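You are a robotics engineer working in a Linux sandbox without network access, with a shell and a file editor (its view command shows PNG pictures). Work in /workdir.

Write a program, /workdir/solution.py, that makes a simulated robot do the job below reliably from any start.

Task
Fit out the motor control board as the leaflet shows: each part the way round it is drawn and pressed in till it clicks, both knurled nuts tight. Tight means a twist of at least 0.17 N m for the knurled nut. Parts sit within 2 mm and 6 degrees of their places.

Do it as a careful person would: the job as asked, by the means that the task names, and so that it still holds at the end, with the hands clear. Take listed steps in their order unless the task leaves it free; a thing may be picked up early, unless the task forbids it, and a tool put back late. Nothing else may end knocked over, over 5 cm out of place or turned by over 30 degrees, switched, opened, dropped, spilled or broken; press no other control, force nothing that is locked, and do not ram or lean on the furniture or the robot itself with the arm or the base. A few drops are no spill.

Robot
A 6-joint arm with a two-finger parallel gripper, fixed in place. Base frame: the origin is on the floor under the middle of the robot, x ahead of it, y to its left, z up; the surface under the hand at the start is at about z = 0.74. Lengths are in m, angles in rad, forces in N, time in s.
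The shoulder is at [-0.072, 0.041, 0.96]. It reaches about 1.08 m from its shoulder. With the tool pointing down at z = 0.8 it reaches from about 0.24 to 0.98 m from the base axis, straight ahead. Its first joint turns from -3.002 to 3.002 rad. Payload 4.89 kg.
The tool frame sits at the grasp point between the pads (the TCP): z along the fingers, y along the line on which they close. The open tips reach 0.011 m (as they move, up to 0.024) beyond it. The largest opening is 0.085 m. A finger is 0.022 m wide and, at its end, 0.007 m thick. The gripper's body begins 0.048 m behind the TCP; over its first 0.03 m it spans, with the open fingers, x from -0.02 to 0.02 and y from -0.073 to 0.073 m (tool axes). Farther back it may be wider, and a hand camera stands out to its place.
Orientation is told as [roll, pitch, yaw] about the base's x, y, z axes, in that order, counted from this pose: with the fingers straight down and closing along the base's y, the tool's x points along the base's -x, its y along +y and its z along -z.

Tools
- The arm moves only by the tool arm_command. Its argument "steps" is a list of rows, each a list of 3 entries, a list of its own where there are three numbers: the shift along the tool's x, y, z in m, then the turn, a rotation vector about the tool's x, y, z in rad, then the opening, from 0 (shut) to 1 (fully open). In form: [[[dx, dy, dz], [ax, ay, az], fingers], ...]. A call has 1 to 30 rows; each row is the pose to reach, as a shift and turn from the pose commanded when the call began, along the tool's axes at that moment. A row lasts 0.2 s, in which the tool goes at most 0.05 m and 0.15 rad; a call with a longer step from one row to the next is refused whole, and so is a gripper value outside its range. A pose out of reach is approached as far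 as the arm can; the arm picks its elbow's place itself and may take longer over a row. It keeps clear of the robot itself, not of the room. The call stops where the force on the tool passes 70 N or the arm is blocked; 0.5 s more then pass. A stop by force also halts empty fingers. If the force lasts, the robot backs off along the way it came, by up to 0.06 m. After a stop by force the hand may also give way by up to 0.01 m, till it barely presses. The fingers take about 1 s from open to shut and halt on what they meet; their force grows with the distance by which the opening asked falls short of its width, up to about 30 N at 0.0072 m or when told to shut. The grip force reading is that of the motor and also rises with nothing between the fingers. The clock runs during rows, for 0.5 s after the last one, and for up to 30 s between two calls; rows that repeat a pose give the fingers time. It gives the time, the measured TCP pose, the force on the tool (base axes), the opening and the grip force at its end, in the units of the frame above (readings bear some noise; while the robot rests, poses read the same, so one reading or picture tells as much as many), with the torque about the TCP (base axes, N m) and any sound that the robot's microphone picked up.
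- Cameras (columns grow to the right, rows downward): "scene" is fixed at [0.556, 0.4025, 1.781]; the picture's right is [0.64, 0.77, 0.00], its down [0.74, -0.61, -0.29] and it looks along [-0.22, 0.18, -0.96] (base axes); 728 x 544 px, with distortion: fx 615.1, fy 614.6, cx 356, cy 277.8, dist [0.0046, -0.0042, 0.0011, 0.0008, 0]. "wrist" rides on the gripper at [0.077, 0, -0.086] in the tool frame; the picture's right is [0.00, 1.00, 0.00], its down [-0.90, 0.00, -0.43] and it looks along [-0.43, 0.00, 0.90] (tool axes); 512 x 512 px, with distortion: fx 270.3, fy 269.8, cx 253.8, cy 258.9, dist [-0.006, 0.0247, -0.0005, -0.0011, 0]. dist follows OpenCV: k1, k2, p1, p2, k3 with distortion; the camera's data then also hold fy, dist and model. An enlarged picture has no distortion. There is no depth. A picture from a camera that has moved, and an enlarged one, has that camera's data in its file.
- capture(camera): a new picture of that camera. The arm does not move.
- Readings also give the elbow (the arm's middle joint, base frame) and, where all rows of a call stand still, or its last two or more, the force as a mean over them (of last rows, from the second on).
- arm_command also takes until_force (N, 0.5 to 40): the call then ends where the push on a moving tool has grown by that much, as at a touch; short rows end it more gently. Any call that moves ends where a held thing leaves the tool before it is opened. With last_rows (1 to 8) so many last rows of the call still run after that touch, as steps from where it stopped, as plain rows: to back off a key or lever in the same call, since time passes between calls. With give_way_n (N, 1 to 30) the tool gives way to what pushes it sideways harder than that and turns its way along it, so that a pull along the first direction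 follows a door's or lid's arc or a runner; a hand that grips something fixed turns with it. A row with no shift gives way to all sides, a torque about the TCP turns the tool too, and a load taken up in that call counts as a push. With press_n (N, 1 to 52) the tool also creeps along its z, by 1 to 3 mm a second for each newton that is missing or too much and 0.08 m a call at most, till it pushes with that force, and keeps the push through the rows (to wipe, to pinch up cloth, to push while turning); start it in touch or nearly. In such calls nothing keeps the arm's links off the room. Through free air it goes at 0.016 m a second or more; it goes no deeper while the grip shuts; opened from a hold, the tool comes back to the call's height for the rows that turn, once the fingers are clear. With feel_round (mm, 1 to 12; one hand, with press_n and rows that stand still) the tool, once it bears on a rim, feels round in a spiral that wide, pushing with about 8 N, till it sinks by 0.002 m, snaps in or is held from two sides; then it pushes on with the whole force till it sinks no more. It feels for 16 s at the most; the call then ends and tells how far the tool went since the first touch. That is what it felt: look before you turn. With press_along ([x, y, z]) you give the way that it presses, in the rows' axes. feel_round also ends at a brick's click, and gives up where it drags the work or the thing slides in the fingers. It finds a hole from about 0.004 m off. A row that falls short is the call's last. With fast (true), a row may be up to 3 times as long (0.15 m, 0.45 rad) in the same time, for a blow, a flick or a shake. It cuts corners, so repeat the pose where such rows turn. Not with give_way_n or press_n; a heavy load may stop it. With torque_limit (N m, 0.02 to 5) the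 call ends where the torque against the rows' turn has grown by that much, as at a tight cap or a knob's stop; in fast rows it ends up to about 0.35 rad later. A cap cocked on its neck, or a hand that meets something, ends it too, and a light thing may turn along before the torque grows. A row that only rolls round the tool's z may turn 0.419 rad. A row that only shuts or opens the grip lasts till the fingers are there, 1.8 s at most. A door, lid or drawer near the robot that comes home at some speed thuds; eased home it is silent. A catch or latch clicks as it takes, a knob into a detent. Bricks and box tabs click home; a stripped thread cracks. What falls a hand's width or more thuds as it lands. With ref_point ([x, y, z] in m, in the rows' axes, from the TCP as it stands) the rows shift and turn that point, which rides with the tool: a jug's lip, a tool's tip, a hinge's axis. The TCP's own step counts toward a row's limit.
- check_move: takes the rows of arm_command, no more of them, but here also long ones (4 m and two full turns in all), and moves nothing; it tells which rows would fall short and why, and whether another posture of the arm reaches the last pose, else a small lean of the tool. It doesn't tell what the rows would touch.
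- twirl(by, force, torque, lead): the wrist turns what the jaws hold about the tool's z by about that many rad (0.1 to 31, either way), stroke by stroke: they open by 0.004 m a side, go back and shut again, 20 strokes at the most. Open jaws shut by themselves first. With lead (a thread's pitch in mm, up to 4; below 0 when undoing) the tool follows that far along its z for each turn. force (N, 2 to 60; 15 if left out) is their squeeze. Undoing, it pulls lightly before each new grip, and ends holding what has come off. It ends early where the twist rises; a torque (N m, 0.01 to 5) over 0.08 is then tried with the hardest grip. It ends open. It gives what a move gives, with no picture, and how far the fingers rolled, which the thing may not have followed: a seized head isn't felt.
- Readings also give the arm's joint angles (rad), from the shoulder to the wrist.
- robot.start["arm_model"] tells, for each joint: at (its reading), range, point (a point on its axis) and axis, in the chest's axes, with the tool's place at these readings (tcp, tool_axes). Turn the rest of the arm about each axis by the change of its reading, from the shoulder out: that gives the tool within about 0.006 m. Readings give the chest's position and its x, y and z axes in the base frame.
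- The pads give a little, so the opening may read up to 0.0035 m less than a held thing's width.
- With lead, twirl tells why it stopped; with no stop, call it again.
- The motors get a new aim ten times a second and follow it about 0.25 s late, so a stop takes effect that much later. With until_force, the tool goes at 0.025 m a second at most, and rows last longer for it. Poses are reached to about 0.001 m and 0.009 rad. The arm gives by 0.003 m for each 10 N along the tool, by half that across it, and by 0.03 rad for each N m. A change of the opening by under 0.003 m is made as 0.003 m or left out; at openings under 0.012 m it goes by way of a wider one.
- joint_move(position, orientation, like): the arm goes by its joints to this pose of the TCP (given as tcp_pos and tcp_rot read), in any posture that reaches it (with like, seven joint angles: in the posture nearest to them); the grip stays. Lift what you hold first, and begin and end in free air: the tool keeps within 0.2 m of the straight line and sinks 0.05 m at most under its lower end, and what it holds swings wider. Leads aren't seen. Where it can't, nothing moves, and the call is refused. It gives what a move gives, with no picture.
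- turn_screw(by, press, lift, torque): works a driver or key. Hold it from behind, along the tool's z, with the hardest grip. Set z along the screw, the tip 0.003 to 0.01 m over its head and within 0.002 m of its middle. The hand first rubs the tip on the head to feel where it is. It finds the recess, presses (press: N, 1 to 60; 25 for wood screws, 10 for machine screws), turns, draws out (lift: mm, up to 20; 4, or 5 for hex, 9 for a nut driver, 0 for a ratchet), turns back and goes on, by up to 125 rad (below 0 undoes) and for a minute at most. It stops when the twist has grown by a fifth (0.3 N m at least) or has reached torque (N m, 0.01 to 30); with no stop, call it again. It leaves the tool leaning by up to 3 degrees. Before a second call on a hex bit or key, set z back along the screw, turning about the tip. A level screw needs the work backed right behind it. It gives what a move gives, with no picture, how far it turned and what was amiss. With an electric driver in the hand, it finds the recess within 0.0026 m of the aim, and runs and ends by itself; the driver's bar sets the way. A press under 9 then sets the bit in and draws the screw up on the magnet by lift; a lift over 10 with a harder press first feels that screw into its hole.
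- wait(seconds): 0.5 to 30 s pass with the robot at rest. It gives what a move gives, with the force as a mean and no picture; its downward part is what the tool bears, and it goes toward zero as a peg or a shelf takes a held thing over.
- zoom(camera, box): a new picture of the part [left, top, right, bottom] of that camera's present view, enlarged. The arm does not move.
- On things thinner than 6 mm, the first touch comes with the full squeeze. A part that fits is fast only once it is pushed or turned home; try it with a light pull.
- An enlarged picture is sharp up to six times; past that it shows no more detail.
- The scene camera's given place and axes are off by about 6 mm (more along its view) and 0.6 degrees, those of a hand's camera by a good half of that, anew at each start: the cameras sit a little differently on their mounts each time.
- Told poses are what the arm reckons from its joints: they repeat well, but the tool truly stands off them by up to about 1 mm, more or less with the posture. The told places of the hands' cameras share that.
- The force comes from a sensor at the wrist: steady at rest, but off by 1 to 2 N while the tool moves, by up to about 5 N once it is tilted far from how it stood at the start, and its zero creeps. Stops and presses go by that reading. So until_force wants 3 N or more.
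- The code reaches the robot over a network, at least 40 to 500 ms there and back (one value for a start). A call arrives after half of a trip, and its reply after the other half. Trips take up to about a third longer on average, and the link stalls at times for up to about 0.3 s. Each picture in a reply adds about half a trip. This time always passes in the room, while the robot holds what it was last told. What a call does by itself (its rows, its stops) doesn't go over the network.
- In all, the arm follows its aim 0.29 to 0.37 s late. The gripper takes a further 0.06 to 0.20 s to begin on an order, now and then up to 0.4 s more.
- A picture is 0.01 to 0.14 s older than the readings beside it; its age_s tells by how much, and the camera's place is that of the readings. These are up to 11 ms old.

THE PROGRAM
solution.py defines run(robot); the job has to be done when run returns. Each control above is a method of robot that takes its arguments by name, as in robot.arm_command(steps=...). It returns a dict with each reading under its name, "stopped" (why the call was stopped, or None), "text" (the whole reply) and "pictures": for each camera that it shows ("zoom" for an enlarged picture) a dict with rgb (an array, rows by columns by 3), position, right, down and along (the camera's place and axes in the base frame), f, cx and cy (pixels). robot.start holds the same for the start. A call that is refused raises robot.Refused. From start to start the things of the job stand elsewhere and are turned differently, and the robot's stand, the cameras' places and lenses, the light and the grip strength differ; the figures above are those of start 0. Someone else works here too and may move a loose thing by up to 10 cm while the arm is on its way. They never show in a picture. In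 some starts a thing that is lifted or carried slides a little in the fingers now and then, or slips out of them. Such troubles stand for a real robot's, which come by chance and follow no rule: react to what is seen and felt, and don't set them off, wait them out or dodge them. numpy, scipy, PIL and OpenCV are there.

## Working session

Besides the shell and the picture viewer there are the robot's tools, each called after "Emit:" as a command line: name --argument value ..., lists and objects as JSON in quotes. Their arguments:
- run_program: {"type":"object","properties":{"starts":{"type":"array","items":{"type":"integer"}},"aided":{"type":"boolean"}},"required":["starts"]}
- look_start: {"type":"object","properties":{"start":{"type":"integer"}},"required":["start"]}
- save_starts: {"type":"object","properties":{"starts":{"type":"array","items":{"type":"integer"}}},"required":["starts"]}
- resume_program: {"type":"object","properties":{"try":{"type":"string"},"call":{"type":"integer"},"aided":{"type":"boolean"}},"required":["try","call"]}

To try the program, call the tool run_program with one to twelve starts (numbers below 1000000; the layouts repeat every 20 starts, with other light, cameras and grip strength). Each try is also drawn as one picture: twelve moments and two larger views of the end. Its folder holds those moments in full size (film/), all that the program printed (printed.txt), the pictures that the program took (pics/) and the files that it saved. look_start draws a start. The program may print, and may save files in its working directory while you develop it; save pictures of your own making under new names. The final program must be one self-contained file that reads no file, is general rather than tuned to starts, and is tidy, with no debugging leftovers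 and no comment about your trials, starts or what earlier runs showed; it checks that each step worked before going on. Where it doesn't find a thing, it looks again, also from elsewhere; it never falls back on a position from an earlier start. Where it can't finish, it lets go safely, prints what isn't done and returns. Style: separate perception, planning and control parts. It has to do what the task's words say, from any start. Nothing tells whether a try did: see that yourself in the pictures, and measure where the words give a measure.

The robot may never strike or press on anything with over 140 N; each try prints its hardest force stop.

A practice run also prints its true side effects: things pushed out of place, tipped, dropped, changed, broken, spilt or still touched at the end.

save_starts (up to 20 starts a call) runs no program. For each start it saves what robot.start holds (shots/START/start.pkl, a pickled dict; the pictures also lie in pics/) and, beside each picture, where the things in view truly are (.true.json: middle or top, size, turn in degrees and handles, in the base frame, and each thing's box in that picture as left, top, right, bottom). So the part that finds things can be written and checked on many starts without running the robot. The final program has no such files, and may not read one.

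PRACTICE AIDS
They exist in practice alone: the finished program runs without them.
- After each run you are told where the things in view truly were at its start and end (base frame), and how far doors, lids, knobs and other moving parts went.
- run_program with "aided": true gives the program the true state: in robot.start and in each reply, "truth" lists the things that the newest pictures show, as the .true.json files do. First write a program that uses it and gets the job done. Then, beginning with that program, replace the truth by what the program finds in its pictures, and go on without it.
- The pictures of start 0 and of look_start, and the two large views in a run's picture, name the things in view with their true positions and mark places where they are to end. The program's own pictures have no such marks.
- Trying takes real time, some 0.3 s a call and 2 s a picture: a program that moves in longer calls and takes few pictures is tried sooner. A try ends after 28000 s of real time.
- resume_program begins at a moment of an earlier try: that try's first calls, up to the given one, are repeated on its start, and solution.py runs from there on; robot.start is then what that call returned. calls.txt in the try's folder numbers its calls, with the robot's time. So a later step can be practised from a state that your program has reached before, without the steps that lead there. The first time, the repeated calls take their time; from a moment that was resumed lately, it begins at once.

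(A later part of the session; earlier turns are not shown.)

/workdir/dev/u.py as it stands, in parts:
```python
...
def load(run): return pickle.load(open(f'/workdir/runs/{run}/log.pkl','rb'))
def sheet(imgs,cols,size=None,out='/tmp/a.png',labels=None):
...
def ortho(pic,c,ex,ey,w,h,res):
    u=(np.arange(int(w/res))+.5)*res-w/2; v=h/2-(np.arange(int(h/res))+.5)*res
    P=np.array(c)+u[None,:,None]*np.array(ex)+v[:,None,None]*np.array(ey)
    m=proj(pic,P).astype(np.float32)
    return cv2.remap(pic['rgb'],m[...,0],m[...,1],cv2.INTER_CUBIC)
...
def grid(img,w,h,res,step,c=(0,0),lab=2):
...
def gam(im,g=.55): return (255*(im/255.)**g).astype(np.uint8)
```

View /tmp/a.png

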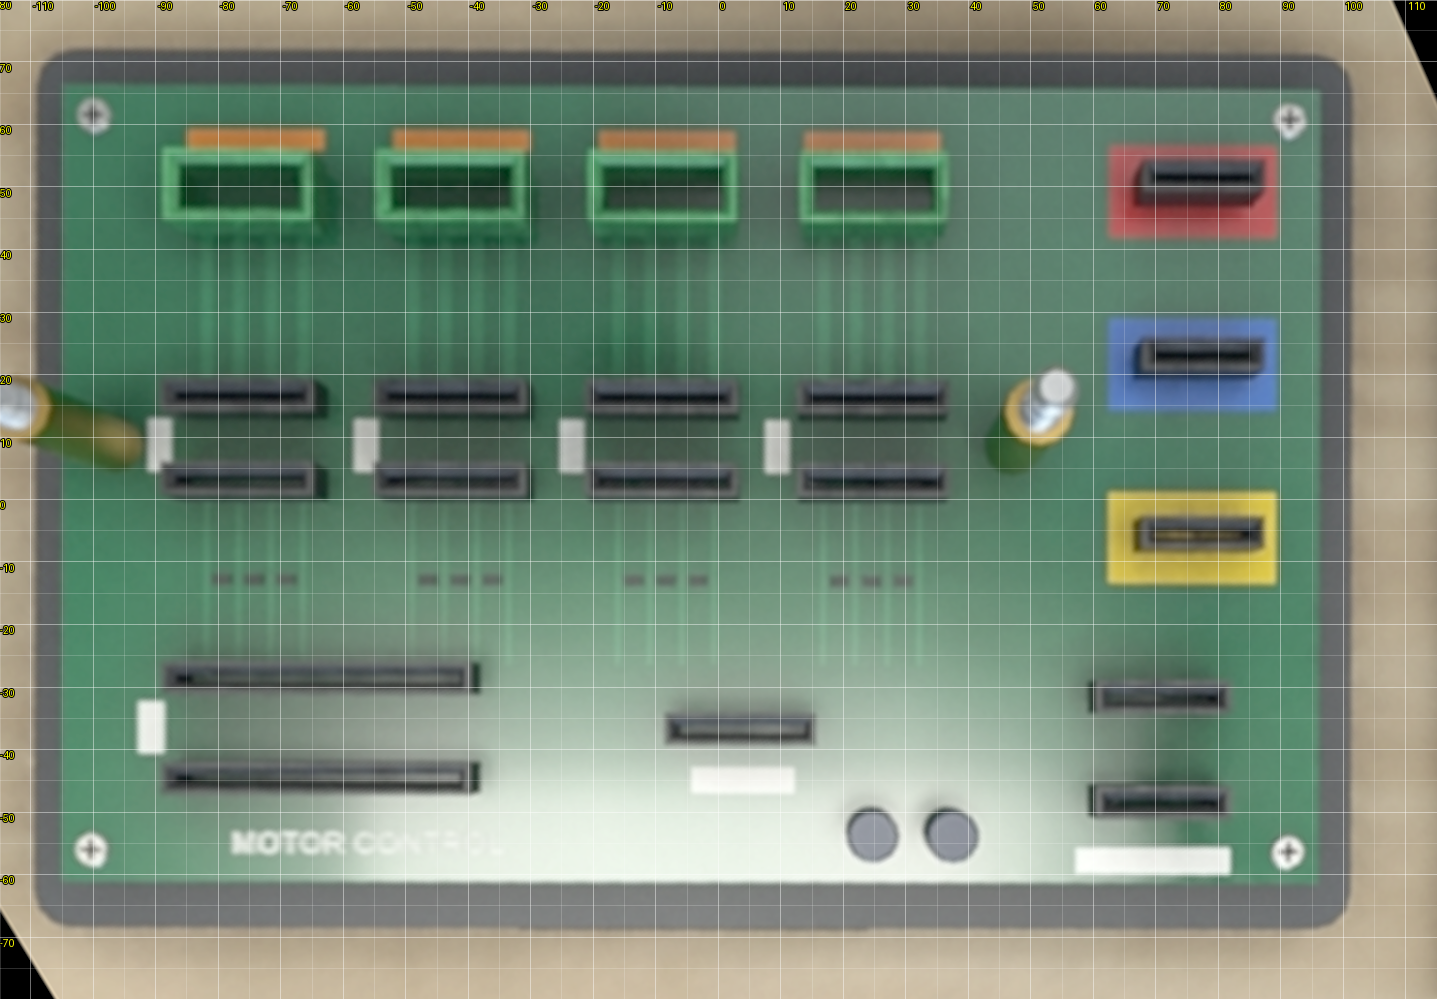

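```bash
cd /workdir/dev; cat > p0_head.py <<'E'
"""Fit out the motor control board as its leaflet shows.

The file has five parts: geometry helpers, shape models, perception, planning and control.
Lengths are in metres, except in the model tables, which are in millimetres.
"""
import itertools
from dataclasses import dataclass, field

import cv2
import numpy as np
from scipy import ndimage
from scipy.spatial import cKDTree
from scipy.spatial.transform import Rotation

MM = 1e-3
DEG = np.pi / 180
EX, EY, EZ = np.eye(3)
DOWN = np.diag([-1.0, 1.0, -1.0])


# ======================================================================================
# Geometry helpers. A pose is a 4 x 4 matrix.
# ======================================================================================

def unit(v):
    v = np.asarray(v, float)
    return v / np.maximum(np.linalg.norm(v, axis=-1, keepdims=True), 1e-12)


def rot(vector):
    return cv2.Rodrigues(np.asarray(vector, float).reshape(3, 1))[0]


def rotvec(R):
    return Rotation.from_matrix(R).as_rotvec()


def pose(R=None, p=(0, 0, 0)):
    T = np.eye(4)
    if R is not None:
        T[:3, :3] = R
    T[:3, 3] = p
    return T


def inv(T):
    return pose(T[:3, :3].T, -T[:3, :3].T @ T[:3, 3])


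def apply(T, points):
    return np.asarray(points) @ T[:3, :3].T + T[:3, 3]


def shifted(T, by):
    return pose(T[:3, :3], T[:3, 3] + by)


def flat_pose(p, yaw):
    return pose(rot(EZ * yaw), p)


def yaw_of(T):
    return np.arctan2(T[1, 0], T[0, 0])


def angle_between(A, B):
    return np.arccos(np.clip((np.sum(A[:3, :3] * B[:3, :3]) - 1) / 2, -1, 1))


def distance_between(A, B):
    return np.linalg.norm(A[:3, 3] - B[:3, 3])


def turn_onto(a, b):
    """The smallest rotation that takes direction a onto direction b."""
    axis = np.cross(a, b)
    if np.linalg.norm(axis) < 1e-9:
        axis = np.cross(a, EX if abs(a[0]) < 0.9 else EY)
    return rot(unit(axis) * np.arccos(np.clip(unit(a) @ unit(b), -1, 1)))

E
cat > p1_shapes.py <<'E'

# ======================================================================================
# Shape models. Every shape is a list of flat four-cornered faces with a material each.
# ======================================================================================

(WOOD, MAT, WHITE, BLACK, GREEN, ORANGE, PURPLE, BLUE, NAVY, RED, YELLOW, GOLD, METAL,
 PCB, CLOTH, PAD, SKY) = range(17)


@dataclass
class Solid:
    faces: list
    bounds: np.ndarray = None


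def prism(outline, z0, z1, material, bevel=0.0, taper=0.0):
    """A convex outline (anticlockwise) drawn out from z0 to z1; taper draws its foot in."""
    outline = np.asarray(outline, float)
    n = len(outline)
    top = np.c_[outline, np.full(n, z1)]
    foot = np.c_[outline - taper * np.sign(outline - outline.mean(0)), np.full(n, z0)]
    quads = [(foot[i], foot[(i + 1) % n], top[(i + 1) % n], top[i]) for i in range(n)]
    for i in range(n // 2 - 1):
        strip = [i, i + 1, n - 2 - i, n - 1 - i]
        quads += [top[strip], foot[strip[::-1]]]
    return Solid([(np.array(q), material, bevel) for q in quads], np.array([[*outline.min(0), z0], top.max(0)]))


def rectangle(x, y, lx, ly):
    return np.array([x, y]) + np.array([[-1, -1], [1, -1], [1, 1], [-1, 1]]) * [lx / 2, ly / 2]


def rounded(x, y, lx, ly, radius, steps=3):
    turns = [np.linspace(k + 2, k + 3, steps + 1) * np.pi / 2 for k in range(4)]
    centres = rectangle(x, y, lx - 2 * radius, ly - 2 * radius)
    return np.vstack([c + radius * np.c_[np.cos(a), np.sin(a)] for c, a in zip(centres, turns)])


def circle(x, y, diameter, n=16):
    a = np.arange(n) * 2 * np.pi / n
    return np.c_[x + diameter / 2 * np.cos(a), y + diameter / 2 * np.sin(a)]


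def block(x, y, lx, ly, z0, z1, material, bevel=0.0, taper=0.0):
    return prism(rectangle(x, y, lx, ly), z0, z1, material, bevel, taper)


def decal(outline, z, material):
    """A flat patch of colour on a face that looks up."""
    faces = prism(outline, z, z + 0.06, material).faces
    return Solid(faces[len(outline)::2])


def tube(outer, inner, z0, z1, material, chamfer=None, lining=None):
    """A wall between two outlines with as many corners; chamfer is (the mouth's outline, depth)."""
    mouth, depth = chamfer or (inner, 0.0)
    rings = [(outer, z0), (outer, z1), (mouth, z1), (inner, z1 - depth), (inner, z0), (outer, z0)]
    rings = [np.c_[o, np.full(len(o), z)] for o, z in rings]
    faces = []
    for k, (a, b) in enumerate(zip(rings, rings[1:])):
        if k != 2 or chamfer:
            kind = lining if k == 3 and lining is not None else material
            faces += [(np.array([a[i - 1], a[i], b[i], b[i - 1]]), kind, 0.0) for i in range(len(a))]
    return Solid(faces, np.array([rings[0].min(0), rings[1].max(0)]))


def socket(x, y, lx, ly, z0, z1, material, wall=1.8, rim=0.8):
    slot = rectangle(x, y, lx - 2 * wall, ly - 2 * wall)
    mouth = rectangle(x, y, lx - 2 * rim, ly - 2 * rim)
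    return tube(rectangle(x, y, lx, ly), slot, z0, z1, material, (mouth, 1.5))


class Shape:
    """The faces of some solids as arrays, in metres."""

    def __init__(self, solids):
        faces = [face for solid in solids for face in solid.faces]
        self.quads = np.array([face[0] for face in faces]) * MM
        self.material = np.array([face[1] for face in faces])
        self.bevel = np.array([face[2] for face in faces]) * MM
        q = self.quads
        self.normal = unit(np.cross(q[:, 2] - q[:, 0], q[:, 3] - q[:, 1]))
        self.boxes = np.array([s.bounds for s in solids if s.bounds is not None]) * MM
        self.corners = np.unique(q.reshape(-1, 3), axis=0)
        self.low, self.high = self.corners.min(0), self.corners.max(0)
        self.middle = (self.low + self.high) / 2
        self.radius = np.linalg.norm(self.corners - self.middle, axis=1).max()

E
cat > p3_fit.py <<'E'

class View:
    """A picture without distortion, and the pose of the camera that took it."""

    def __init__(self, rgb, camera, f, cx, cy):
        self.rgb, self.camera = rgb, camera
        self.f, self.centre = f, np.array([cx, cy], float)
        self.eye = camera[:3, 3]
        self.size = np.array(rgb.shape[1::-1])
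        self.blockers = []

    def to_camera(self, points):
        return (np.asarray(points) - self.eye) @ self.camera[:3, :3]

    def project(self, points):
        c = self.to_camera(points)
        return c[..., :2] / np.maximum(c[..., 2:], 1e-3) * self.f + self.centre

    def ray(self, pixels):
        xy = (np.asarray(pixels, float) - self.centre) / self.f
        return unit(np.concatenate([xy, np.ones_like(xy[..., :1])], -1) @ self.camera[:3, :3].T)

    def on_plane(self, pixels, z):
        ray = self.ray(pixels)
        return self.eye + ray * (z - self.eye[2]) / ray[..., 2:]

    def shows(self, points, margin=0):
        uv = self.project(points)
        return np.all((uv >= margin) & (uv <= self.size - 1 - margin), -1) & (self.to_camera(points)[..., 2] > 0.02)

    def sample(self, uv):
        uv = np.asarray(uv, np.float32)
        return cv2.remap(self.rgb, uv[..., 0], uv[..., 1], cv2.INTER_LINEAR, borderMode=cv2.BORDER_REPLICATE)

    def around(self, point, radius, pixel):
        """The part round a point, with pixels no finer than the given length there."""
        scale = self.f / max(self.to_camera(point)[2], 0.02)
        middle = self.project(point)
        low = np.clip(np.floor(middle - radius * scale), 0, self.size - 8).astype(int)
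        high = np.clip(np.ceil(middle + radius * scale), low + 8, self.size).astype(int)
        crop = self.rgb[low[1]:high[1], low[0]:high[0]]
        k = min(1.0, max(1 / (pixel * scale), 4 / min(crop.shape[:2])))
        if k < 1:
            crop = cv2.resize(crop, None, fx=k, fy=k, interpolation=cv2.INTER_AREA)
        part = View(crop, self.camera, self.f * k, *((self.centre - low + 0.5) * k - 0.5))
        part.blockers = self.blockers
        return part

    def blocked_depth(self):
        """Inverse depth of the known things that may hide something in this view."""
        if not hasattr(self, "_blocked"):
            self._blocked = np.zeros(self.rgb.shape[:2], np.float32)
            for shape, T in self.blockers:
                render(shape, T, self, self._blocked)
        return self._blocked


def render(shape, T, view, depth=None):
    """The number of the face seen at each pixel (-1: none, -2: hidden) and the inverse depth."""
    if depth is None:
        depth = view.blocked_depth().copy()
    ids = np.where(depth > 0, -2, -1).astype(np.int16)
    C = inv(view.camera) @ T
    quads = apply(C, shape.quads)
    normal = shape.normal @ C[:3, :3].T
    offset = np.sum(normal * quads[:, 0], 1)
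    uv = quads[..., :2] / np.maximum(quads[..., 2:], 1e-3) * view.f + view.centre
    low = np.maximum(np.ceil(uv.min(1) - 0.5), 0).astype(int)
    high = np.minimum(np.floor(uv.max(1) + 1.5), view.size).astype(int)
    drawn = np.flatnonzero((offset < -1e-5) & np.all(high > low, 1) & (quads[..., 2].min(1) > 0.005))
    plane = (normal[drawn] / offset[drawn, None]).astype(np.float32)
    outlines = np.round((uv[drawn] - low[drawn, None]) * 16).astype(np.int32)
    xs = ((np.arange(view.size[0]) - view.centre[0]) / view.f).astype(np.float32)
    ys = ((np.arange(view.size[1]) - view.centre[1]) / view.f).astype(np.float32)[:, None]
    nearest = (1 / quads[drawn, :, 2].min(1)).astype(np.float32)
    for i, (x0, y0), (x1, y1), (a, b, c), outline, limit in zip(
            drawn, low[drawn].tolist(), high[drawn].tolist(), plane, outlines, nearest):
        w = np.minimum(a * xs[x0:x1] + (b * ys[y0:y1] + c), limit)
        inside = cv2.fillConvexPoly(np.zeros(w.shape, np.uint8), outline, 1, 8, 4).view(bool)
        patch = depth[y0:y1, x0:x1]
        inside &= w > patch
        np.copyto(patch, w, where=inside)
        ids[y0:y1, x0:x1][inside] = i
    return ids, depth


LINE = np.arange(-7.0, 7.5)


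class Edges:
    """Points on a posed shape's visible edges, and how edge-like the picture is across each."""

    def __init__(self, shape, T, view, spacing=3.0):
        self.view = view
        self.ids, _ = render(shape, T, view)
        self._place_points(shape, T, spacing)
        if len(self.points):
            self._read_lines()

    def _place_points(self, shape, T, spacing):
        view = self.view
        faces = np.flatnonzero(np.bincount(self.ids.ravel() + 2, minlength=3)[2:])
        quads = apply(T, shape.quads[faces])
        start, step = quads.reshape(-1, 3), (np.roll(quads, -1, 1) - quads).reshape(-1, 3)
        length = np.linalg.norm(view.project(start + step) - view.project(start), axis=1)
        count = np.where(length > 1.5, np.clip(np.round(length / spacing), 1, 60), 0).astype(int)
        edge = np.repeat(np.arange(len(count)), count)
        share = (np.arange(len(edge)) - np.repeat(np.cumsum(count) - count, count) + 0.5) / count[edge]
        face, along = faces[edge // 4], unit(step[edge])
        points = start[edge] + share[:, None] * step[edge]
        uv = view.project(points)
        across = unit(view.project(points + 1e-4 * along) - uv)[:, ::-1] * [-1, 1]
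        own, other = (self._face_at(uv + side * 1.3 * across) for side in (-1, 1))
        alike = (other >= 0) & (shape.material[other] == shape.material[face])
        alike &= np.sum(shape.normal[other] * shape.normal[face], 1) > 0.85
        keep = (own == face) & (other != face) & ~alike & view.shows(points, 3)

        normal = shape.normal[face] @ T[:3, :3].T
        corner = normal + np.cross(along, normal)
        sight = unit(points - view.eye)
        crease = np.sum((corner - normal) * sight, 1) < -0.1
        outward = np.where(crease[:, None], corner / np.sqrt(2), unit(np.cross(sight, along)))
        points = points + shape.bevel[face, None] * (outward - corner)

        self.points, self.across = points[keep], across[keep]
        self.inner = shape.material[face[keep]]
        self.outer = np.where(other >= 0, shape.material[other], -1)[keep]
        self.weight = (length[edge] / count[edge] / spacing).clip(0, 1)[keep] * np.where(crease & (other >= 0), 0.5, 1)[keep]
        self.source = (face[keep], edge[keep] % 4, share[keep])

    def _face_at(self, uv):
        x, y = np.clip(np.round(uv), 0, self.view.size - 1).astype(int).T
        return self.ids[y, x]

    def _read_lines(self):
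        self.uv = self.view.project(self.points)
        steps = np.arange(LINE[0] - 2, LINE[-1] + 2.5)
        colours = self.view.sample(self.uv[:, None] + steps[:, None] * self.across[:, None])
        change = np.linalg.norm(colours[:, 3:-1] - colours[:, 1:-3], axis=2)
        change /= colours.mean((1, 2))[:, None] + 40
        fit = 0.15 + material_share(colours[:, :-4], self.inner[:, None])
        beyond = material_share(colours[:, 4:], np.where(self.outer < 0, self.inner, self.outer)[:, None])
        fit *= 0.3 + np.where(self.outer[:, None] < 0, 1 - 0.7 * beyond, beyond)
        peak = ndimage.maximum_filter1d(change, 5, axis=1)
        self.strength = fit * (change / (peak + 1e-6)) ** 3 * peak ** 2 / (peak ** 2 + 0.14 ** 2)

    def pull(self, moved, width):
        """Where each point's edge seems to lie across its line, and how far that can be trusted."""
        w = self.strength * np.exp(-0.5 * ((LINE - moved[:, None]) / width) ** 2)
        total = w.sum(1)
        return w @ LINE / (total + 1e-9) - moved, self.weight * total / (total + 0.25)

    def slopes(self, pivot):
        """Change of each point's place across its line with a shift and a turn about the pivot."""
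        c = self.view.to_camera(self.points)
        toward = np.c_[self.across, -np.sum(self.across * c[:, :2], 1) / c[:, 2]] * (self.view.f / c[:, 2:])
        toward = toward @ self.view.camera[:3, :3].T
        return np.c_[toward, np.cross(self.points - pivot, toward)]

    def support(self):
        """The share of the edges that the picture bears out."""
        if not len(self.points):
            return 0.0
        near = self.strength[:, np.abs(LINE) <= 1].max(1)
        return float(np.sum(self.weight * np.minimum(near / 0.4, 1)) / self.weight.sum())


@dataclass
class Fit:
    T: np.ndarray
    score: float = 0.0
    edges: float = 0.0
    colour: float = 0.0
    slips: np.ndarray = None
    information: np.ndarray = None


def refine(shape, T, views, pixels, prior=None, slack=0.3 * MM, slips=None):
    """Pulls a shape's edges onto those of the views, from coarse pixels to fine ones.

    prior is a pose and the 6 x 6 information on shifts and turns from it. Each view may
    slip a little (slack), since the arm's told poses are not exact.
    """
    T = T.copy()
    n = 6 + 3 * len(views)
    slips = np.zeros((len(views), 3)) if slips is None else slips.copy()
    damping = np.r_[[1 / (8 * MM) ** 2] * 3, [1 / 0.4 ** 2] * 3, np.zeros(n - 6)]
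    H = np.eye(n)
    for pixel in pixels:
        pivot = apply(T, shape.middle)
        lines = []
        for k, view in enumerate(views):
            edges = Edges(shape, shifted(T, slips[k]), view.around(pivot, shape.radius + 9 * pixel, pixel))
            if len(edges.points) > 4:
                J = np.zeros((len(edges.points), n))
                J[:, :6] = edges.slopes(pivot)
                J[:, 6 + 3 * k:9 + 3 * k] = J[:, :3]
                lines.append((edges, J))
        base, pull = np.zeros((n, n)), np.zeros(n)
        base[6:, 6:] = np.eye(n - 6) / slack ** 2
        pull[6:] = -slips.ravel() / slack ** 2
        if prior is not None:
            base[:6, :6] = prior[1]
            pull[:6] = prior[1] @ np.r_[apply(prior[0], shape.middle) - pivot, rotvec(prior[0][:3, :3] @ T[:3, :3].T)]
        x = np.zeros(n)
        for width in (3.0, 3.0, 2.0, 2.0, 1.3, 1.3):
            H, g = base + np.diag(damping), pull - base @ x
            for edges, J in lines:
                offset, weight = edges.pull(J @ x, width)
                weight = weight * 60 / (60 + weight.sum()) * 2
                H += (J * weight[:, None]).T @ J
                g += J.T @ (weight * offset) * (1 + 0.8 / width ** 2)
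            x += np.linalg.solve(H, g)
        turn = rot(x[3:6])
        T = pose(turn @ T[:3, :3], pivot + x[:3] + turn @ (T[:3, 3] - pivot))
        slips += x[6:].reshape(-1, 3)
    return Fit(T, slips=slips, information=np.linalg.inv(np.linalg.inv(H)[:6, :6]))

E
cat > t_colour0.py <<'E'
def material_share(colours, material):
    return np.full(np.broadcast_shapes(colours.shape[:-1],np.shape(material)),0.5,np.float32)
E
cat > t_dev.py <<'E'
from u import *
def camT(pic):
    C=np.c_[pic['right'],pic['down'],pic['along']]; U,_,V=np.linalg.svd(C); return pose(U@V,pic['position'])
def mkview(pic,X=np.eye(4),gain=1): return View(pic['rgb'].astype(np.float32)*np.float32(gain),camT(pic)@X,pic['f'],pic['cx'],pic['cy'])
def overlay(shape,T,view,rad=None,size=500,g=.7,pixel=None,more=()):
    c=apply(T,shape.middle); rad=rad or shape.radius*1.2
    v=view.around(c,rad,pixel or 1e-5); k=size/max(v.size)
    im=gam(np.clip(cv2.resize(v.rgb,None,fx=k,fy=k,interpolation=cv2.INTER_CUBIC),0,255),g)
    for s,t in [(shape,T),*more]:
        e=Edges(s,t,v)
        for u in (v.project(e.points)+.5)*k-.5: cv2.circle(im,(int(round(u[0]*16)),int(round(u[1]*16))),14,(255,0,255),-1,cv2.LINE_AA,4)
    return im
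def tune(build,P,free,groups,pixel,rounds=4,width=1.5,pri=3.):
    """groups: list of (pose, [views]); every view gets its own shift, every group its own pose"""
    P=dict(P); P0=dict(P); st=[[T.copy(),np.zeros((len(V),3))] for T,V in groups]
    for it in range(rounds):
        S=Shape(build(P)); D=[(Shape(build({**P,k:P[k]+.01})).quads-S.quads)/.01 for k in free]
        m=len(free); Hs=np.eye(m)/pri**2; gs=-np.array([P[k]-P0[k] for k in free])/pri**2
        for s,(T,V) in zip(st,groups):
            f=refine(S,s[0],V,[pixel],slips=s[1],slack=.5*MM); s[0],s[1]=f.T,f.slips
            n=m+6+3*len(V); H=np.zeros((n,n)); g=np.zeros(n); H[m+6:,m+6:]=np.eye(n-m-6)/(.5*MM)**2; g[m+6:]=-s[1].ravel()/(.5*MM)**2
            H[m:m+6,m:m+6]+=np.eye(6)
            piv=apply(f.T,S.middle)
            for k,v in enumerate(V):
                e=Edges(S,shifted(f.T,f.slips[k]),v.around(piv,S.radius+9*pixel,pixel))
                if len(e.points)<5: continue
                J=np.zeros((len(e.points),n)); J[:,m:m+6]=e.slopes(piv); J[:,m+6+3*k:m+9+3*k]=J[:,m:m+3]
                fa,ed,sh=e.source
                for j,d in enumerate(D):
                    J[:,j]=np.sum(((d[fa,ed]*(1-sh[:,None])+d[fa,(ed+1)%4]*sh[:,None])@f.T[:3,:3].T)*J[:,m:m+3],1)
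                o,w=e.pull(np.zeros(len(J)),width); w=w*.3
                H+=(J*w[:,None]).T@J; g+=J.T@(w*o)*(1+.8/width**2)
            K=H[:m,m:]@np.linalg.inv(H[m:,m:]); Hs+=H[:m,:m]-K@H[m:,:m]; gs+=g[:m]-K@g[m:]
        x=np.linalg.solve(Hs,gs)
        for k,d in zip(free,x): P[k]+=d
    sd=np.sqrt(np.diag(np.linalg.inv(Hs)))
    print(' '.join(f'{k}={P[k]:.2f}'+(f'(±{s:.1f})' if s>.1 else '') for k,s in zip(free,sd)))
    return P,st
E
cat > t_board.py <<'E'
for f in ('p0_head','p1_shapes','t_colour0','p3_fit','t_dev'): exec(open(f'/workdir/dev/{f}.py').read())
np.set_printoptions(precision=2,suppress=True,linewidth=160)
P=dict(zc=10,zp=14,h=8.5,ht=8.5,hf=8.5,hr=8.5,px=200,py=126,x0=-69,pitch=32.5,ty=47,dy=7,drow=12.7,dl=23.6,w=5,tl=23,tw=11,cx=-58,cy=-38,cl=48,crow=15.2,
 rx=9,ry=-38,rl=23,kx=72.5,ky=-41,krow=16,kl=20,fx=79,fy=-7.5,fp=27.5,fl=19,wall=1.8,rim=.8,twall=2,pl=-92,pr=50,pyy=7,zs=49,zt=63,pd=9,td=6,fpl=27,fpw=15,
 mx=-15.8,ml=4,mw=8.5,oy=7.5,ol=22,ow=3.5,cmx=-28.5,rmy=-8.5,rml=16.5,rmw=4,kmy=-18,kml=24.5,sx=95,sy=58.5,sd=5,capx=29,capp=12.5,capy=-54,capd=7.5,caph=10)
def board(P):
    p=type('P',(),P); z=p.zp
    S=[prism(rounded(0,0,210,140,7),0,p.zc,BLACK),block(0,0,p.px,p.py,z-1.6,z,PCB)]
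    so=lambda x,y,l,h: socket(x,y,l,p.w,z,z+h,BLACK,p.wall,p.rim)
    for i in range(4):
        x=p.x0+i*p.pitch
        S+=[so(x,p.dy+s*p.drow/2,p.dl,p.h) for s in(-1,1)]+[socket(x,p.ty,p.tl,p.tw,z,z+p.ht,GREEN,p.twall,p.rim)]
        S+=[decal(rectangle(x+p.mx,p.dy,p.ml,p.mw),z,WHITE),decal(rectangle(x,p.ty+p.oy,p.ol,p.ow),z,ORANGE)]
    S+=[so(p.cx,p.cy+s*p.crow/2,p.cl,p.h) for s in(-1,1)]+[so(p.rx,p.ry,p.rl,p.h)]+[so(p.kx,p.ky+s*p.krow/2,p.kl,p.hr) for s in(-1,1)]
    for i,m in enumerate((YELLOW,SKY,RED)): S+=[so(p.fx,p.fy+i*p.fp,p.fl,p.hf),decal(rectangle(p.fx,p.fy+i*p.fp,p.fpl,p.fpw),z,m)]
    S+=[decal(rectangle(p.cx+p.cmx,p.cy,p.ml,p.mw),z,WHITE),decal(rectangle(p.rx,p.ry+p.rmy,p.rml,p.rmw),z,WHITE),decal(rectangle(p.kx,p.ky+p.kmy,p.kml,p.rmw),z,WHITE)]
    for x in(p.pl,p.pr): S+=[prism(circle(x,p.pyy,p.pd),z,p.zs,GOLD),prism(circle(x,p.pyy,p.td),p.zs,p.zt,METAL)]
    for a in(-1,1):
        S+=[prism(circle(a*p.sx,b*p.sy,p.sd,12),z,z+1,METAL) for b in(-1,1)]
    S+=[prism(circle(p.capx+i*p.capp,p.capy,p.capd),z,z+p.caph,BLACK) for i in(0,1)]
    return S
if __name__=='__main__':
    G=[]
    for run in ('005_start0','005_start1','005_start9'):
        L=load(run); b=[t for t in L[0]['read']['truth'] if 'chassis' in t['name']][0]
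        T0=flat_pose([*b['centre'][:2],.74],b['yaw']*DEG)
        for i in range(0,len(L),7):
            V=[mkview(l['pic']) for l in L[i:i+7]]
            f=refine(Shape(board(P)),T0,V[:1],[2*MM,1.5*MM,MM,MM,.5*MM]); G.append((f.T,V))
    free=[k for k in P if k not in('zc',)]+['zc']
    P,st=tune(board,P,free,[(T,V[:1]) for T,V in G],.5*MM,6,2.5)
    for s,(T,V) in zip(st,G): T[:]=s[0]
    P,st=tune(board,P,free,G,.25*MM,5,2)
    for s,(T,V) in zip(st,G): T[:]=s[0]
    P,st=tune(board,P,free,G,.15*MM,3,1.5)
    pickle.dump((P,st),open('board.pkl','wb'))
    S=Shape(board(P)); sheet([overlay(S,shifted(st[g][0],st[g][1][k]),G[g][1][k],size=700) for g,k in((3,0),(3,2),(7,6),(7,5))],2)
E
time python3 t_board.py
```

```text
zp=11.08(±0.2) h=8.76 ht=7.76 hf=9.04(±0.1) hr=8.86(±0.1) px=195.89 py=123.57 x0=-67.71 pitch=31.85 ty=44.70 dy=5.90 drow=12.68 dl=22.97 w=3.31 tl=21.36 tw=9.99 cx=-55.63 cy=-37.89 cl=46.47(±0.1) crow=15.11 rx=8.02 ry=-38.01 rl=23.14(±0.2) kx=71.60 ky=-40.96 krow=16.05 kl=20.23(±0.1) fx=77.75 fy=-8.06 fp=26.88 fl=19.08(±0.1) wall=0.76 rim=0.33 twall=-0.66 pl=-89.62 pr=49.54 pyy=6.10 zs=43.99(±0.2) zt=59.69(±0.2) pd=8.64 td=5.30 fpl=25.99(±0.1) fpw=13.86 mx=-14.69 ml=3.70(±0.1) mw=8.29(±0.2) oy=8.01 ol=21.06(±0.3) ow=2.92 cmx=-28.14(±0.1) rmy=-7.76 rml=16.06(±0.3) rmw=4.44 kmy=-17.46 kml=24.17(±0.3) sx=92.83(±0.1) sy=56.97(±0.1) sd=2.79(±0.2) capx=27.87(±0.1) capp=11.99(±0.1) capy=-53.88 capd=8.23 caph=10.85(±0.2) zc=4.63(±0.2)
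zp=12.28(±0.1) h=8.24 ht=8.88 hf=9.32 hr=9.20 px=196.04 py=123.93 x0=-68.02 pitch=31.99 ty=44.16 dy=5.32 drow=12.70 dl=23.15 w=3.16 tl=22.20 tw=10.39 cx=-55.92 cy=-38.57 cl=46.66 crow=15.14 rx=8.01 ry=-38.64 rl=23.21 kx=71.91 ky=-41.33 krow=16.01 kl=20.38 fx=78.02 fy=-8.27 fp=26.94 fl=18.89 wall=0.56 rim=0.30 twall=-0.44 pl=-89.95 pr=49.96 pyy=6.02 zs=44.60(±0.1) zt=60.55(±0.1) pd=8.91 td=5.81 fpl=26.13 fpw=14.22 mx=-14.70 ml=3.73 mw=8.56 oy=9.26 ol=21.15 ow=3.11 cmx=-28.12 rmy=-7.31 rml=16.21 rmw=4.24 kmy=-17.19 kml=24.21 sx=93.01 sy=57.34 sd=3.13 capx=28.03 capp=12.00 capy=-54.00 capd=7.96 caph=10.95 zc=6.26(±0.1)
zp=12.01 h=8.07 ht=8.67 hf=8.88 hr=9.12 px=196.01 py=123.95 x0=-68.07 pitch=32.02 ty=44.06 dy=5.15 drow=12.68 dl=23.14 w=3.00 tl=22.37 tw=10.69 cx=-56.04 cy=-38.83 cl=46.77 crow=15.19 rx=8.01 ry=-38.83 rl=23.19 kx=72.01 ky=-41.37 krow=15.92 kl=20.52 fx=78.07 fy=-8.15 fp=27.02 fl=18.82 wall=0.39 rim=0.10 twall=-0.34 pl=-90.03 pr=49.98 pyy=6.05 zs=44.30 zt=59.98 pd=8.96 td=6.03 fpl=26.15 fpw=14.22 mx=-14.72 ml=3.69 mw=9.80 oy=9.46 ol=21.13 ow=3.04 cmx=-28.02 rmy=-7.19 rml=16.17 rmw=4.19 kmy=-17.15 kml=24.20 sx=93.05 sy=57.66 sd=3.42 capx=28.00 capp=12.02 capy=-54.02 capd=7.99 caph=10.58 zc=6.13
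real	0m40.759s
user	1m11.741s
sys	0m0.676s
```

View /tmp/a.png

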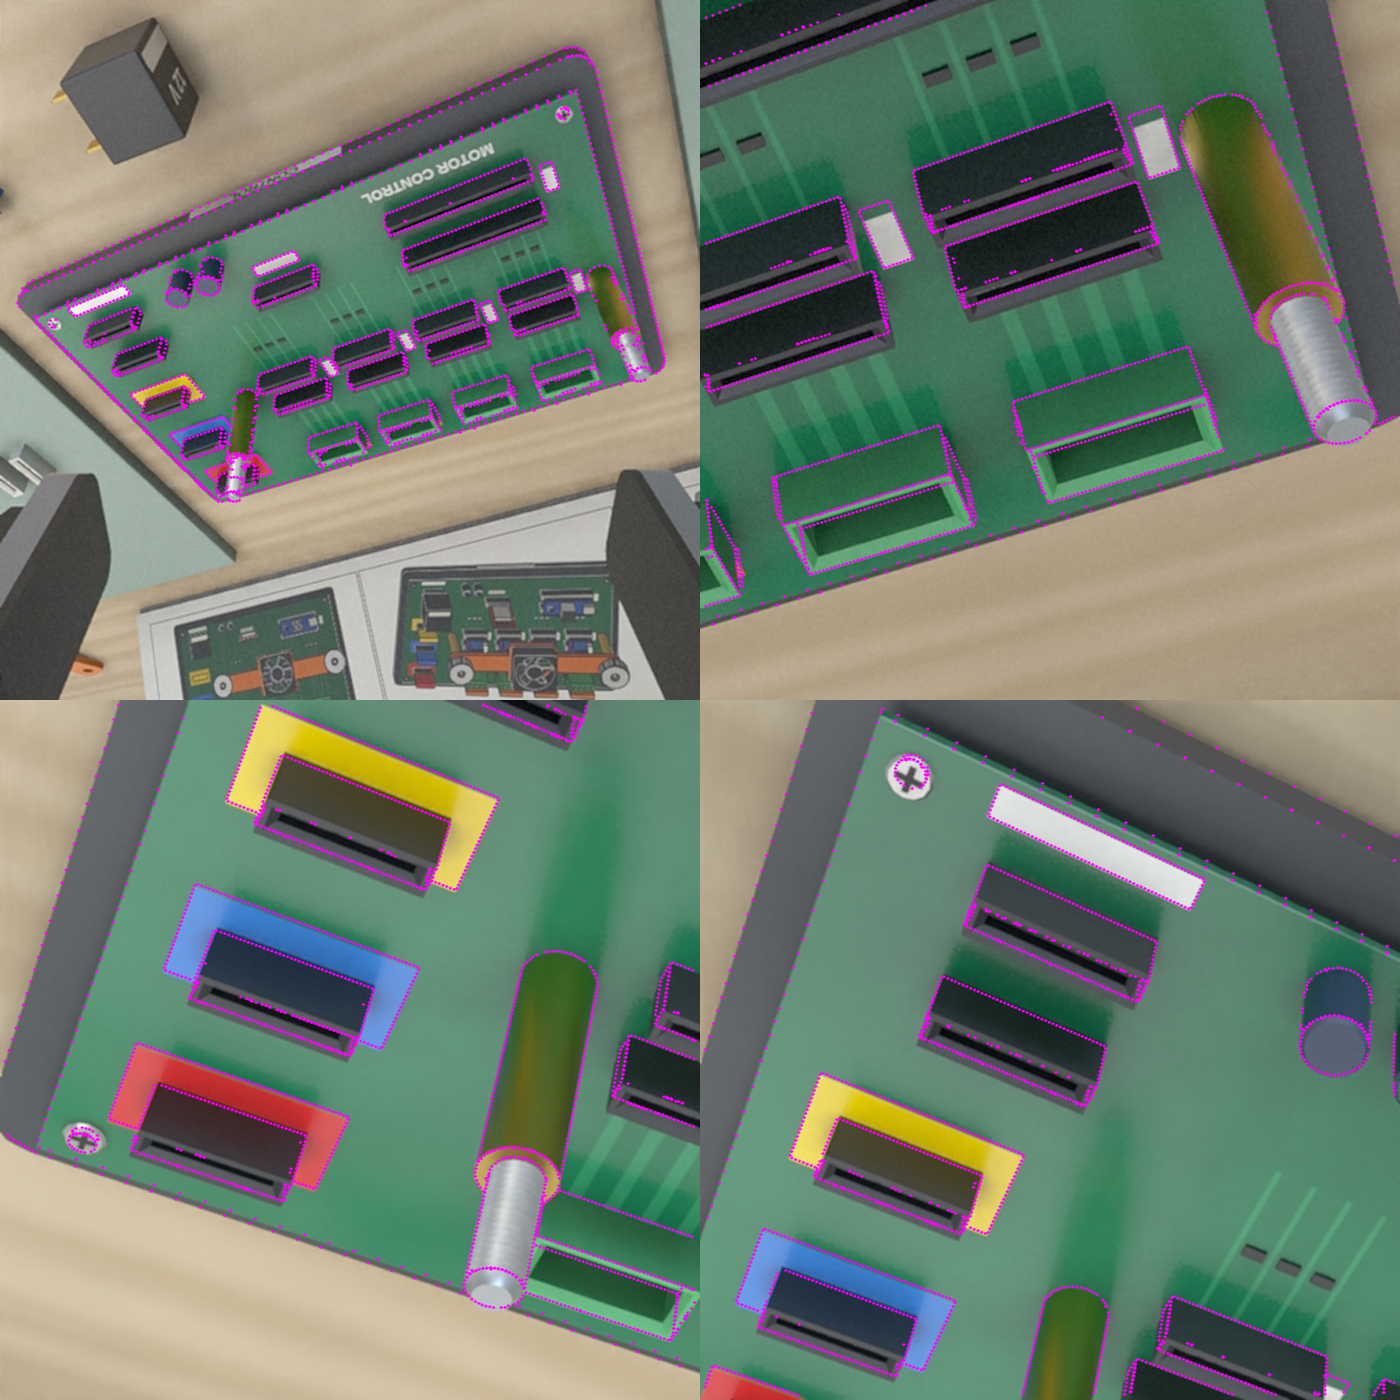

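```bash
cd /workdir/dev; cat > t_board2.py <<'E'
__name__='x'; exec(open('t_board.py').read())
P,st=pickle.load(open('board.pkl','rb'))
P.update(zp=12,zc=8,h=8.4,hf=9,hr=9,ht=9,w=4.8,wall=1.7,rim=.7,twall=1.9,tw=10.6,x0=-68,pitch=32,ty=44,dy=6,cx=-56,cy=-38,ry=-38,rx=8,kx=72,ky=-41,fx=78,fy=-8,fp=27,pl=-90,pr=50,pyy=6,px=196,py=124,sd=5,sx=93,sy=57,mw=8.2,oy=9,rmy=-8,kmy=-17.5,zs=44,zt=62)
G=[];k=0
for run in ('005_start0','005_start1','005_start9'):
    L=load(run)
    for i in range(0,len(L),7): G.append((st[k][0],[mkview(l['pic']) for l in L[i:i+7]])); k+=1
free='zc zp h hf hr ht w wall rim twall tw tl dl cl rl kl fl dy cy ry ky fy ty mw oy rmy kmy zs zt drow crow krow sd'.split()
P,st=tune(board,P,free,G,.13*MM,5,1.2)
pickle.dump((P,st),open('board2.pkl','wb'))
im=[]
for g,k,c in ((4,2,(-68,6)),(4,2,(-68,44)),(4,6,(78,19)),(4,5,(72,-41))):
    L=load('005_start1'); T=shifted(st[g][0],st[g][1][k])
    im.append(grid(gam(ortho(L[k]['pic'],apply(T,np.array([*c,12+8.7])*MM),T[:3,0],T[:3,1],.028,.024,.00004),.5),.028,.024,.00004,.001))
sheet(im,2)
E
python3 t_board2.py
```

```text
zc=6.17 zp=12.15 h=8.70 hf=8.68 hr=8.70 ht=8.71 w=5.07 wall=1.86 rim=0.86 twall=1.85 tw=10.71 tl=22.28 dl=23.07 cl=46.67 rl=23.07 kl=20.45 fl=18.64 dy=6.00 cy=-37.99 ry=-38.00 ky=-40.99 fy=-8.01 ty=44.01 mw=8.10 oy=9.50 rmy=-8.07 kmy=-17.52 zs=44.37 zt=62.22 drow=12.70 crow=15.18 krow=15.99 sd=4.64
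```

View /tmp/a.png

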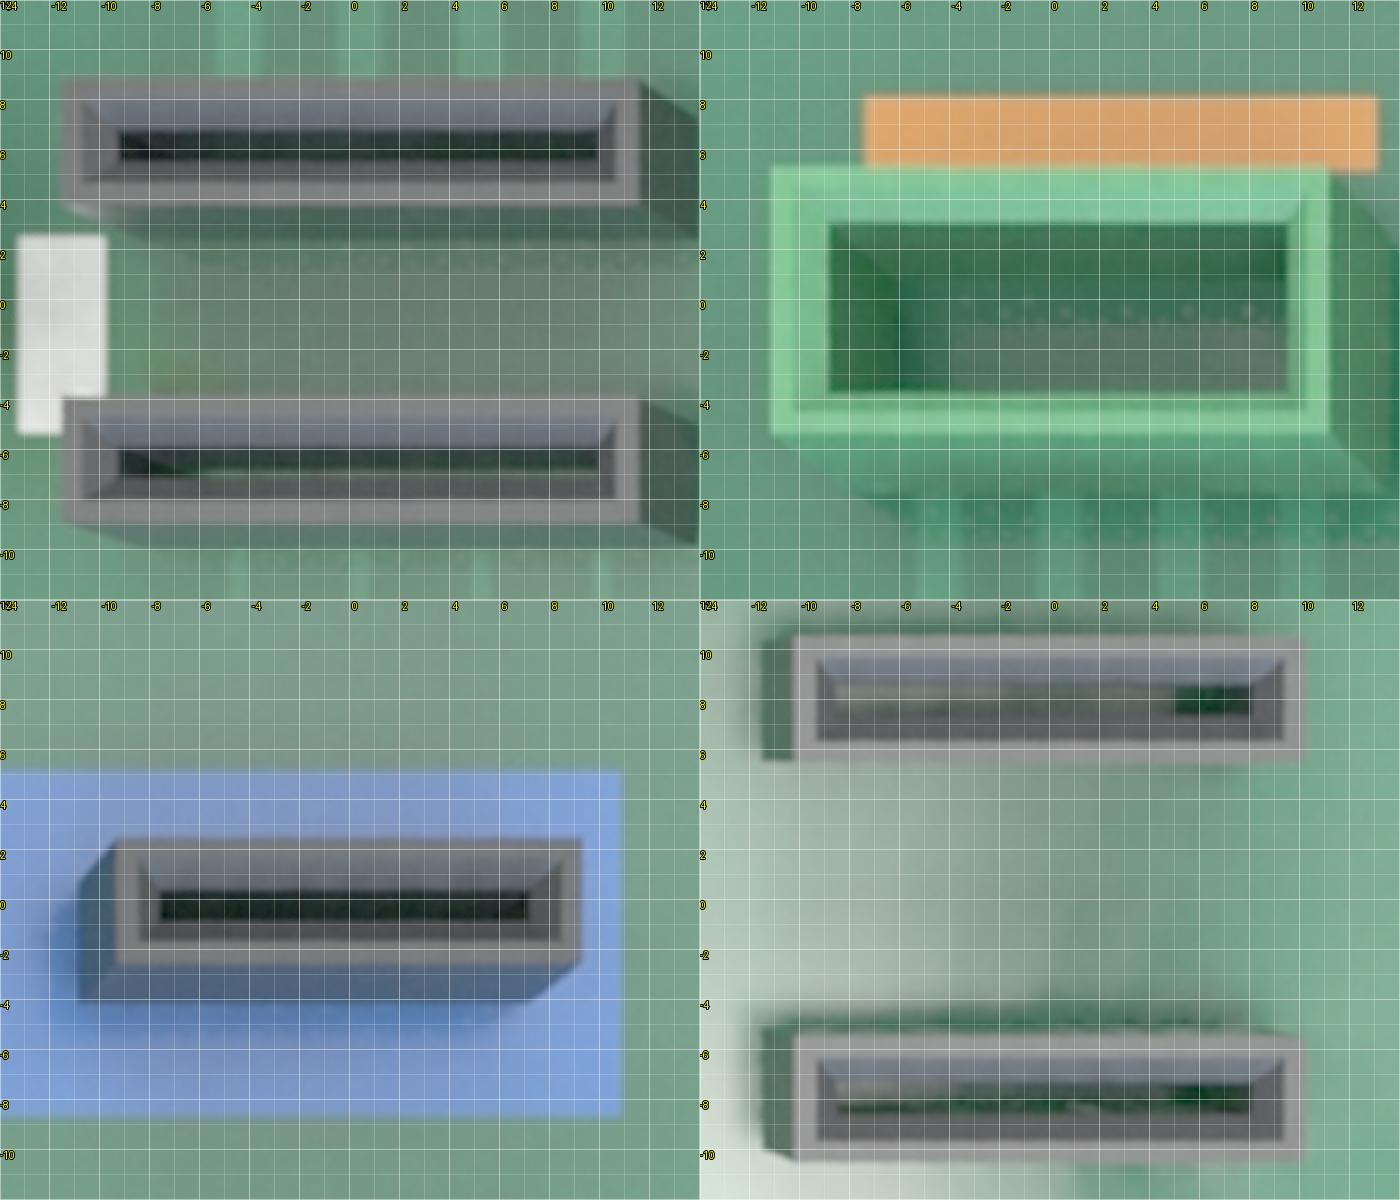

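```bash
cd /workdir/dev; cat > t_he.py <<'E'
__name__='x'; exec(open('t_board.py').read())
from scipy.optimize import least_squares
P,st=pickle.load(open('board2.pkl','rb')); S=Shape(board(P))
out={}
for run in ('005_start0','005_start1','005_start9','006_start6','006_start9','006_start11'):
    L=load(run); b=[t for t in L[0]['read']['truth'] if 'chassis' in t['name']][0]
    T0=flat_pose([*b['centre'][:2],.74],b['yaw']*DEG); obs=[]
    for i,l in enumerate(L):
        if l['tag']=='board':
            v=mkview(l['pic']); f=refine(S,T0,[v],[2*MM,1.5*MM,MM,MM,.5*MM,.4*MM,.4*MM],slack=1e-6)
            if run<'006':
                g=refine(S,f.T,[mkview(m['pic']) for m in L[i:i+7]],[.3*MM,.15*MM,.15*MM],slack=1e-6); print('   zoomed vs wide',1e3*(g.T[:3,3]-f.T[:3,3]),1e3*rotvec(g.T[:3,:3]@f.T[:3,:3].T)); f=g
            obs.append((v.camera,inv(v.camera)@f.T))
    def un(x): return pose(rot(x[3:6]),x[:3]),T0@pose(rot(x[9:12]),x[6:9])
    def res(x):
        X,B=un(x); r=[]
        for C,M in obs:
            E=inv(B)@C@X@M; r+=[E[:3,3]/.3e-3,rotvec(E[:3,:3])/1.5e-3]
        return np.concatenate(r+[x[:3]/4e-3,x[3:6]/.007])
    s=least_squares(res,np.zeros(12),x_scale=1e-3); X,B=un(s.x)
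    print(run,'X',s.x[:6]*1e3,'B',s.x[6:]*1e3,'sd',np.sqrt(np.diag(np.linalg.inv(s.jac.T@s.jac)))[:9]*1e3)
    print((s.fun[:-6].reshape(-1,6)*np.array([.3]*3+[1.5]*3)))
    out[run]=X
pickle.dump(out,open('he.pkl','wb'))
E
python3 t_he.py
```

```text
   zoomed vs wide [0.07 0.25 0.01] [-3.45 -1.89 -0.74]
   zoomed vs wide [-0.05 -0.09 -0.15] [ 0.46 -0.9   0.53]
   zoomed vs wide [-0.07  0.06  0.21] [4.18 7.51 0.24]
   zoomed vs wide [-0.07  0.33 -0.34] [-0.92  3.98  2.29]
005_start0 X [-1.42 -0.05 -1.04 -2.83  2.66  5.76] B [-0.9   0.11  2.5   0.82  1.1   1.34] sd [0.46 0.42 0.64 0.86 1.56 2.88 0.17 0.17 0.7 ]
[[ 0.06 -0.03  0.04 -0.05  0.19 -0.44]
 [ 0.01  0.    0.07  0.23  0.06  0.26]
 [ 0.01 -0.01 -0.16  0.02  0.14 -0.11]
 [-0.08  0.04  0.05 -0.2  -0.38  0.29]]
   zoomed vs wide [ 0.06  0.19 -0.01] [ 1.12  0.68 -0.11]
   zoomed vs wide [-0.19 -0.01  0.12] [-3.55  0.63  0.86]
   zoomed vs wide [0.14 0.   0.01] [ 7.14 -0.41  1.11]
   zoomed vs wide [ 0.22  0.17 -0.33] [-0.88  1.06 -0.69]
005_start1 X [-1.36 -2.41  3.42  4.16 -3.19 -4.47] B [-0.61 -0.23  2.76 -1.58  0.06  1.28] sd [0.46 0.41 0.64 0.86 1.56 2.88 0.17 0.17 0.7 ]
[[ 0.03  0.15  0.1   0.4  -0.27  0.11]
 [ 0.04 -0.15  0.33 -0.29  0.28  0.02]
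 [-0.08 -0.06 -0.2   0.42  0.2   0.04]
 [ 0.01  0.07 -0.23 -0.52 -0.21 -0.17]]
   zoomed vs wide [ 0.08  0.22 -0.08] [-4.29  1.13 -0.99]
   zoomed vs wide [-0.11  0.06 -0.15] [-0.17 -2.24  0.2 ]
   zoomed vs wide [0.03 0.06 0.28] [ 6.73  2.77 -0.06]
   zoomed vs wide [ 0.05  0.19 -0.1 ] [0.27 1.66 1.19]
005_start9 X [ 1.55  1.22  9.19 -2.59  2.81  7.17] B [ 0.07 -0.08  2.76 -0.57 -1.22  2.31] sd [0.44 0.41 0.63 0.86 1.55 2.86 0.17 0.17 0.7 ]
[[ 0.06  0.04 -0.2  -0.3   0.36  0.21]
 [-0.06 -0.06 -0.12  0.1   0.31  0.09]
 [-0.09  0.1   0.36  0.33 -0.08  0.17]
 [ 0.09 -0.08 -0.04 -0.13 -0.59 -0.47]]
006_start6 X [-0.5   1.31 -7.42  2.34  3.02 -9.36] B [0.88 1.23 2.66 0.77 1.41 7.68] sd [0.56 0.52 0.77 1.16 1.81 3.33 0.23 0.23 0.84]
[[ 0.16  0.06  0.39 -1.85 -1.    0.31]
 [-0.04  0.09 -0.08 -0.5   0.81 -1.3 ]
 [-0.09  0.07 -0.09  0.38  0.64  0.9 ]
 [-0.03 -0.22 -0.21  1.98 -0.46  0.09]]
006_start9 X [ 2.74  1.96  9.24 -0.37 -2.34 10.18] B [ 0.3  -0.09  2.85 -1.5  -4.75 -2.25] sd [0.53 0.51 0.76 1.16 1.82 3.32 0.23 0.23 0.83]
[[ 0.02 -0.23 -0.07 -2.19  1.58 -0.75]
 [-0.03  0.12 -0.1   0.75 -1.53 -0.68]
 [ 0.07  0.09  0.12 -0.45 -2.02  0.08]
 [-0.06  0.02  0.05  1.89  1.97  1.35]]
006_start11 X [-1.46 -0.5   0.17 -0.13 -5.11  3.6 ] B [-0.36 -0.21  3.84  0.02 -5.61 -3.53] sd [0.55 0.51 0.76 1.16 1.81 3.29 0.23 0.23 0.83]
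[[ 0.05 -0.01  0.03 -1.5   2.07 -1.2 ]
 [ 0.06 -0.01  0.17  0.36 -1.63 -0.47]
 [-0.03  0.02  0.1  -0.52 -1.91  0.01]
 [-0.07 -0.01 -0.29  1.66  1.47  1.66]]
```

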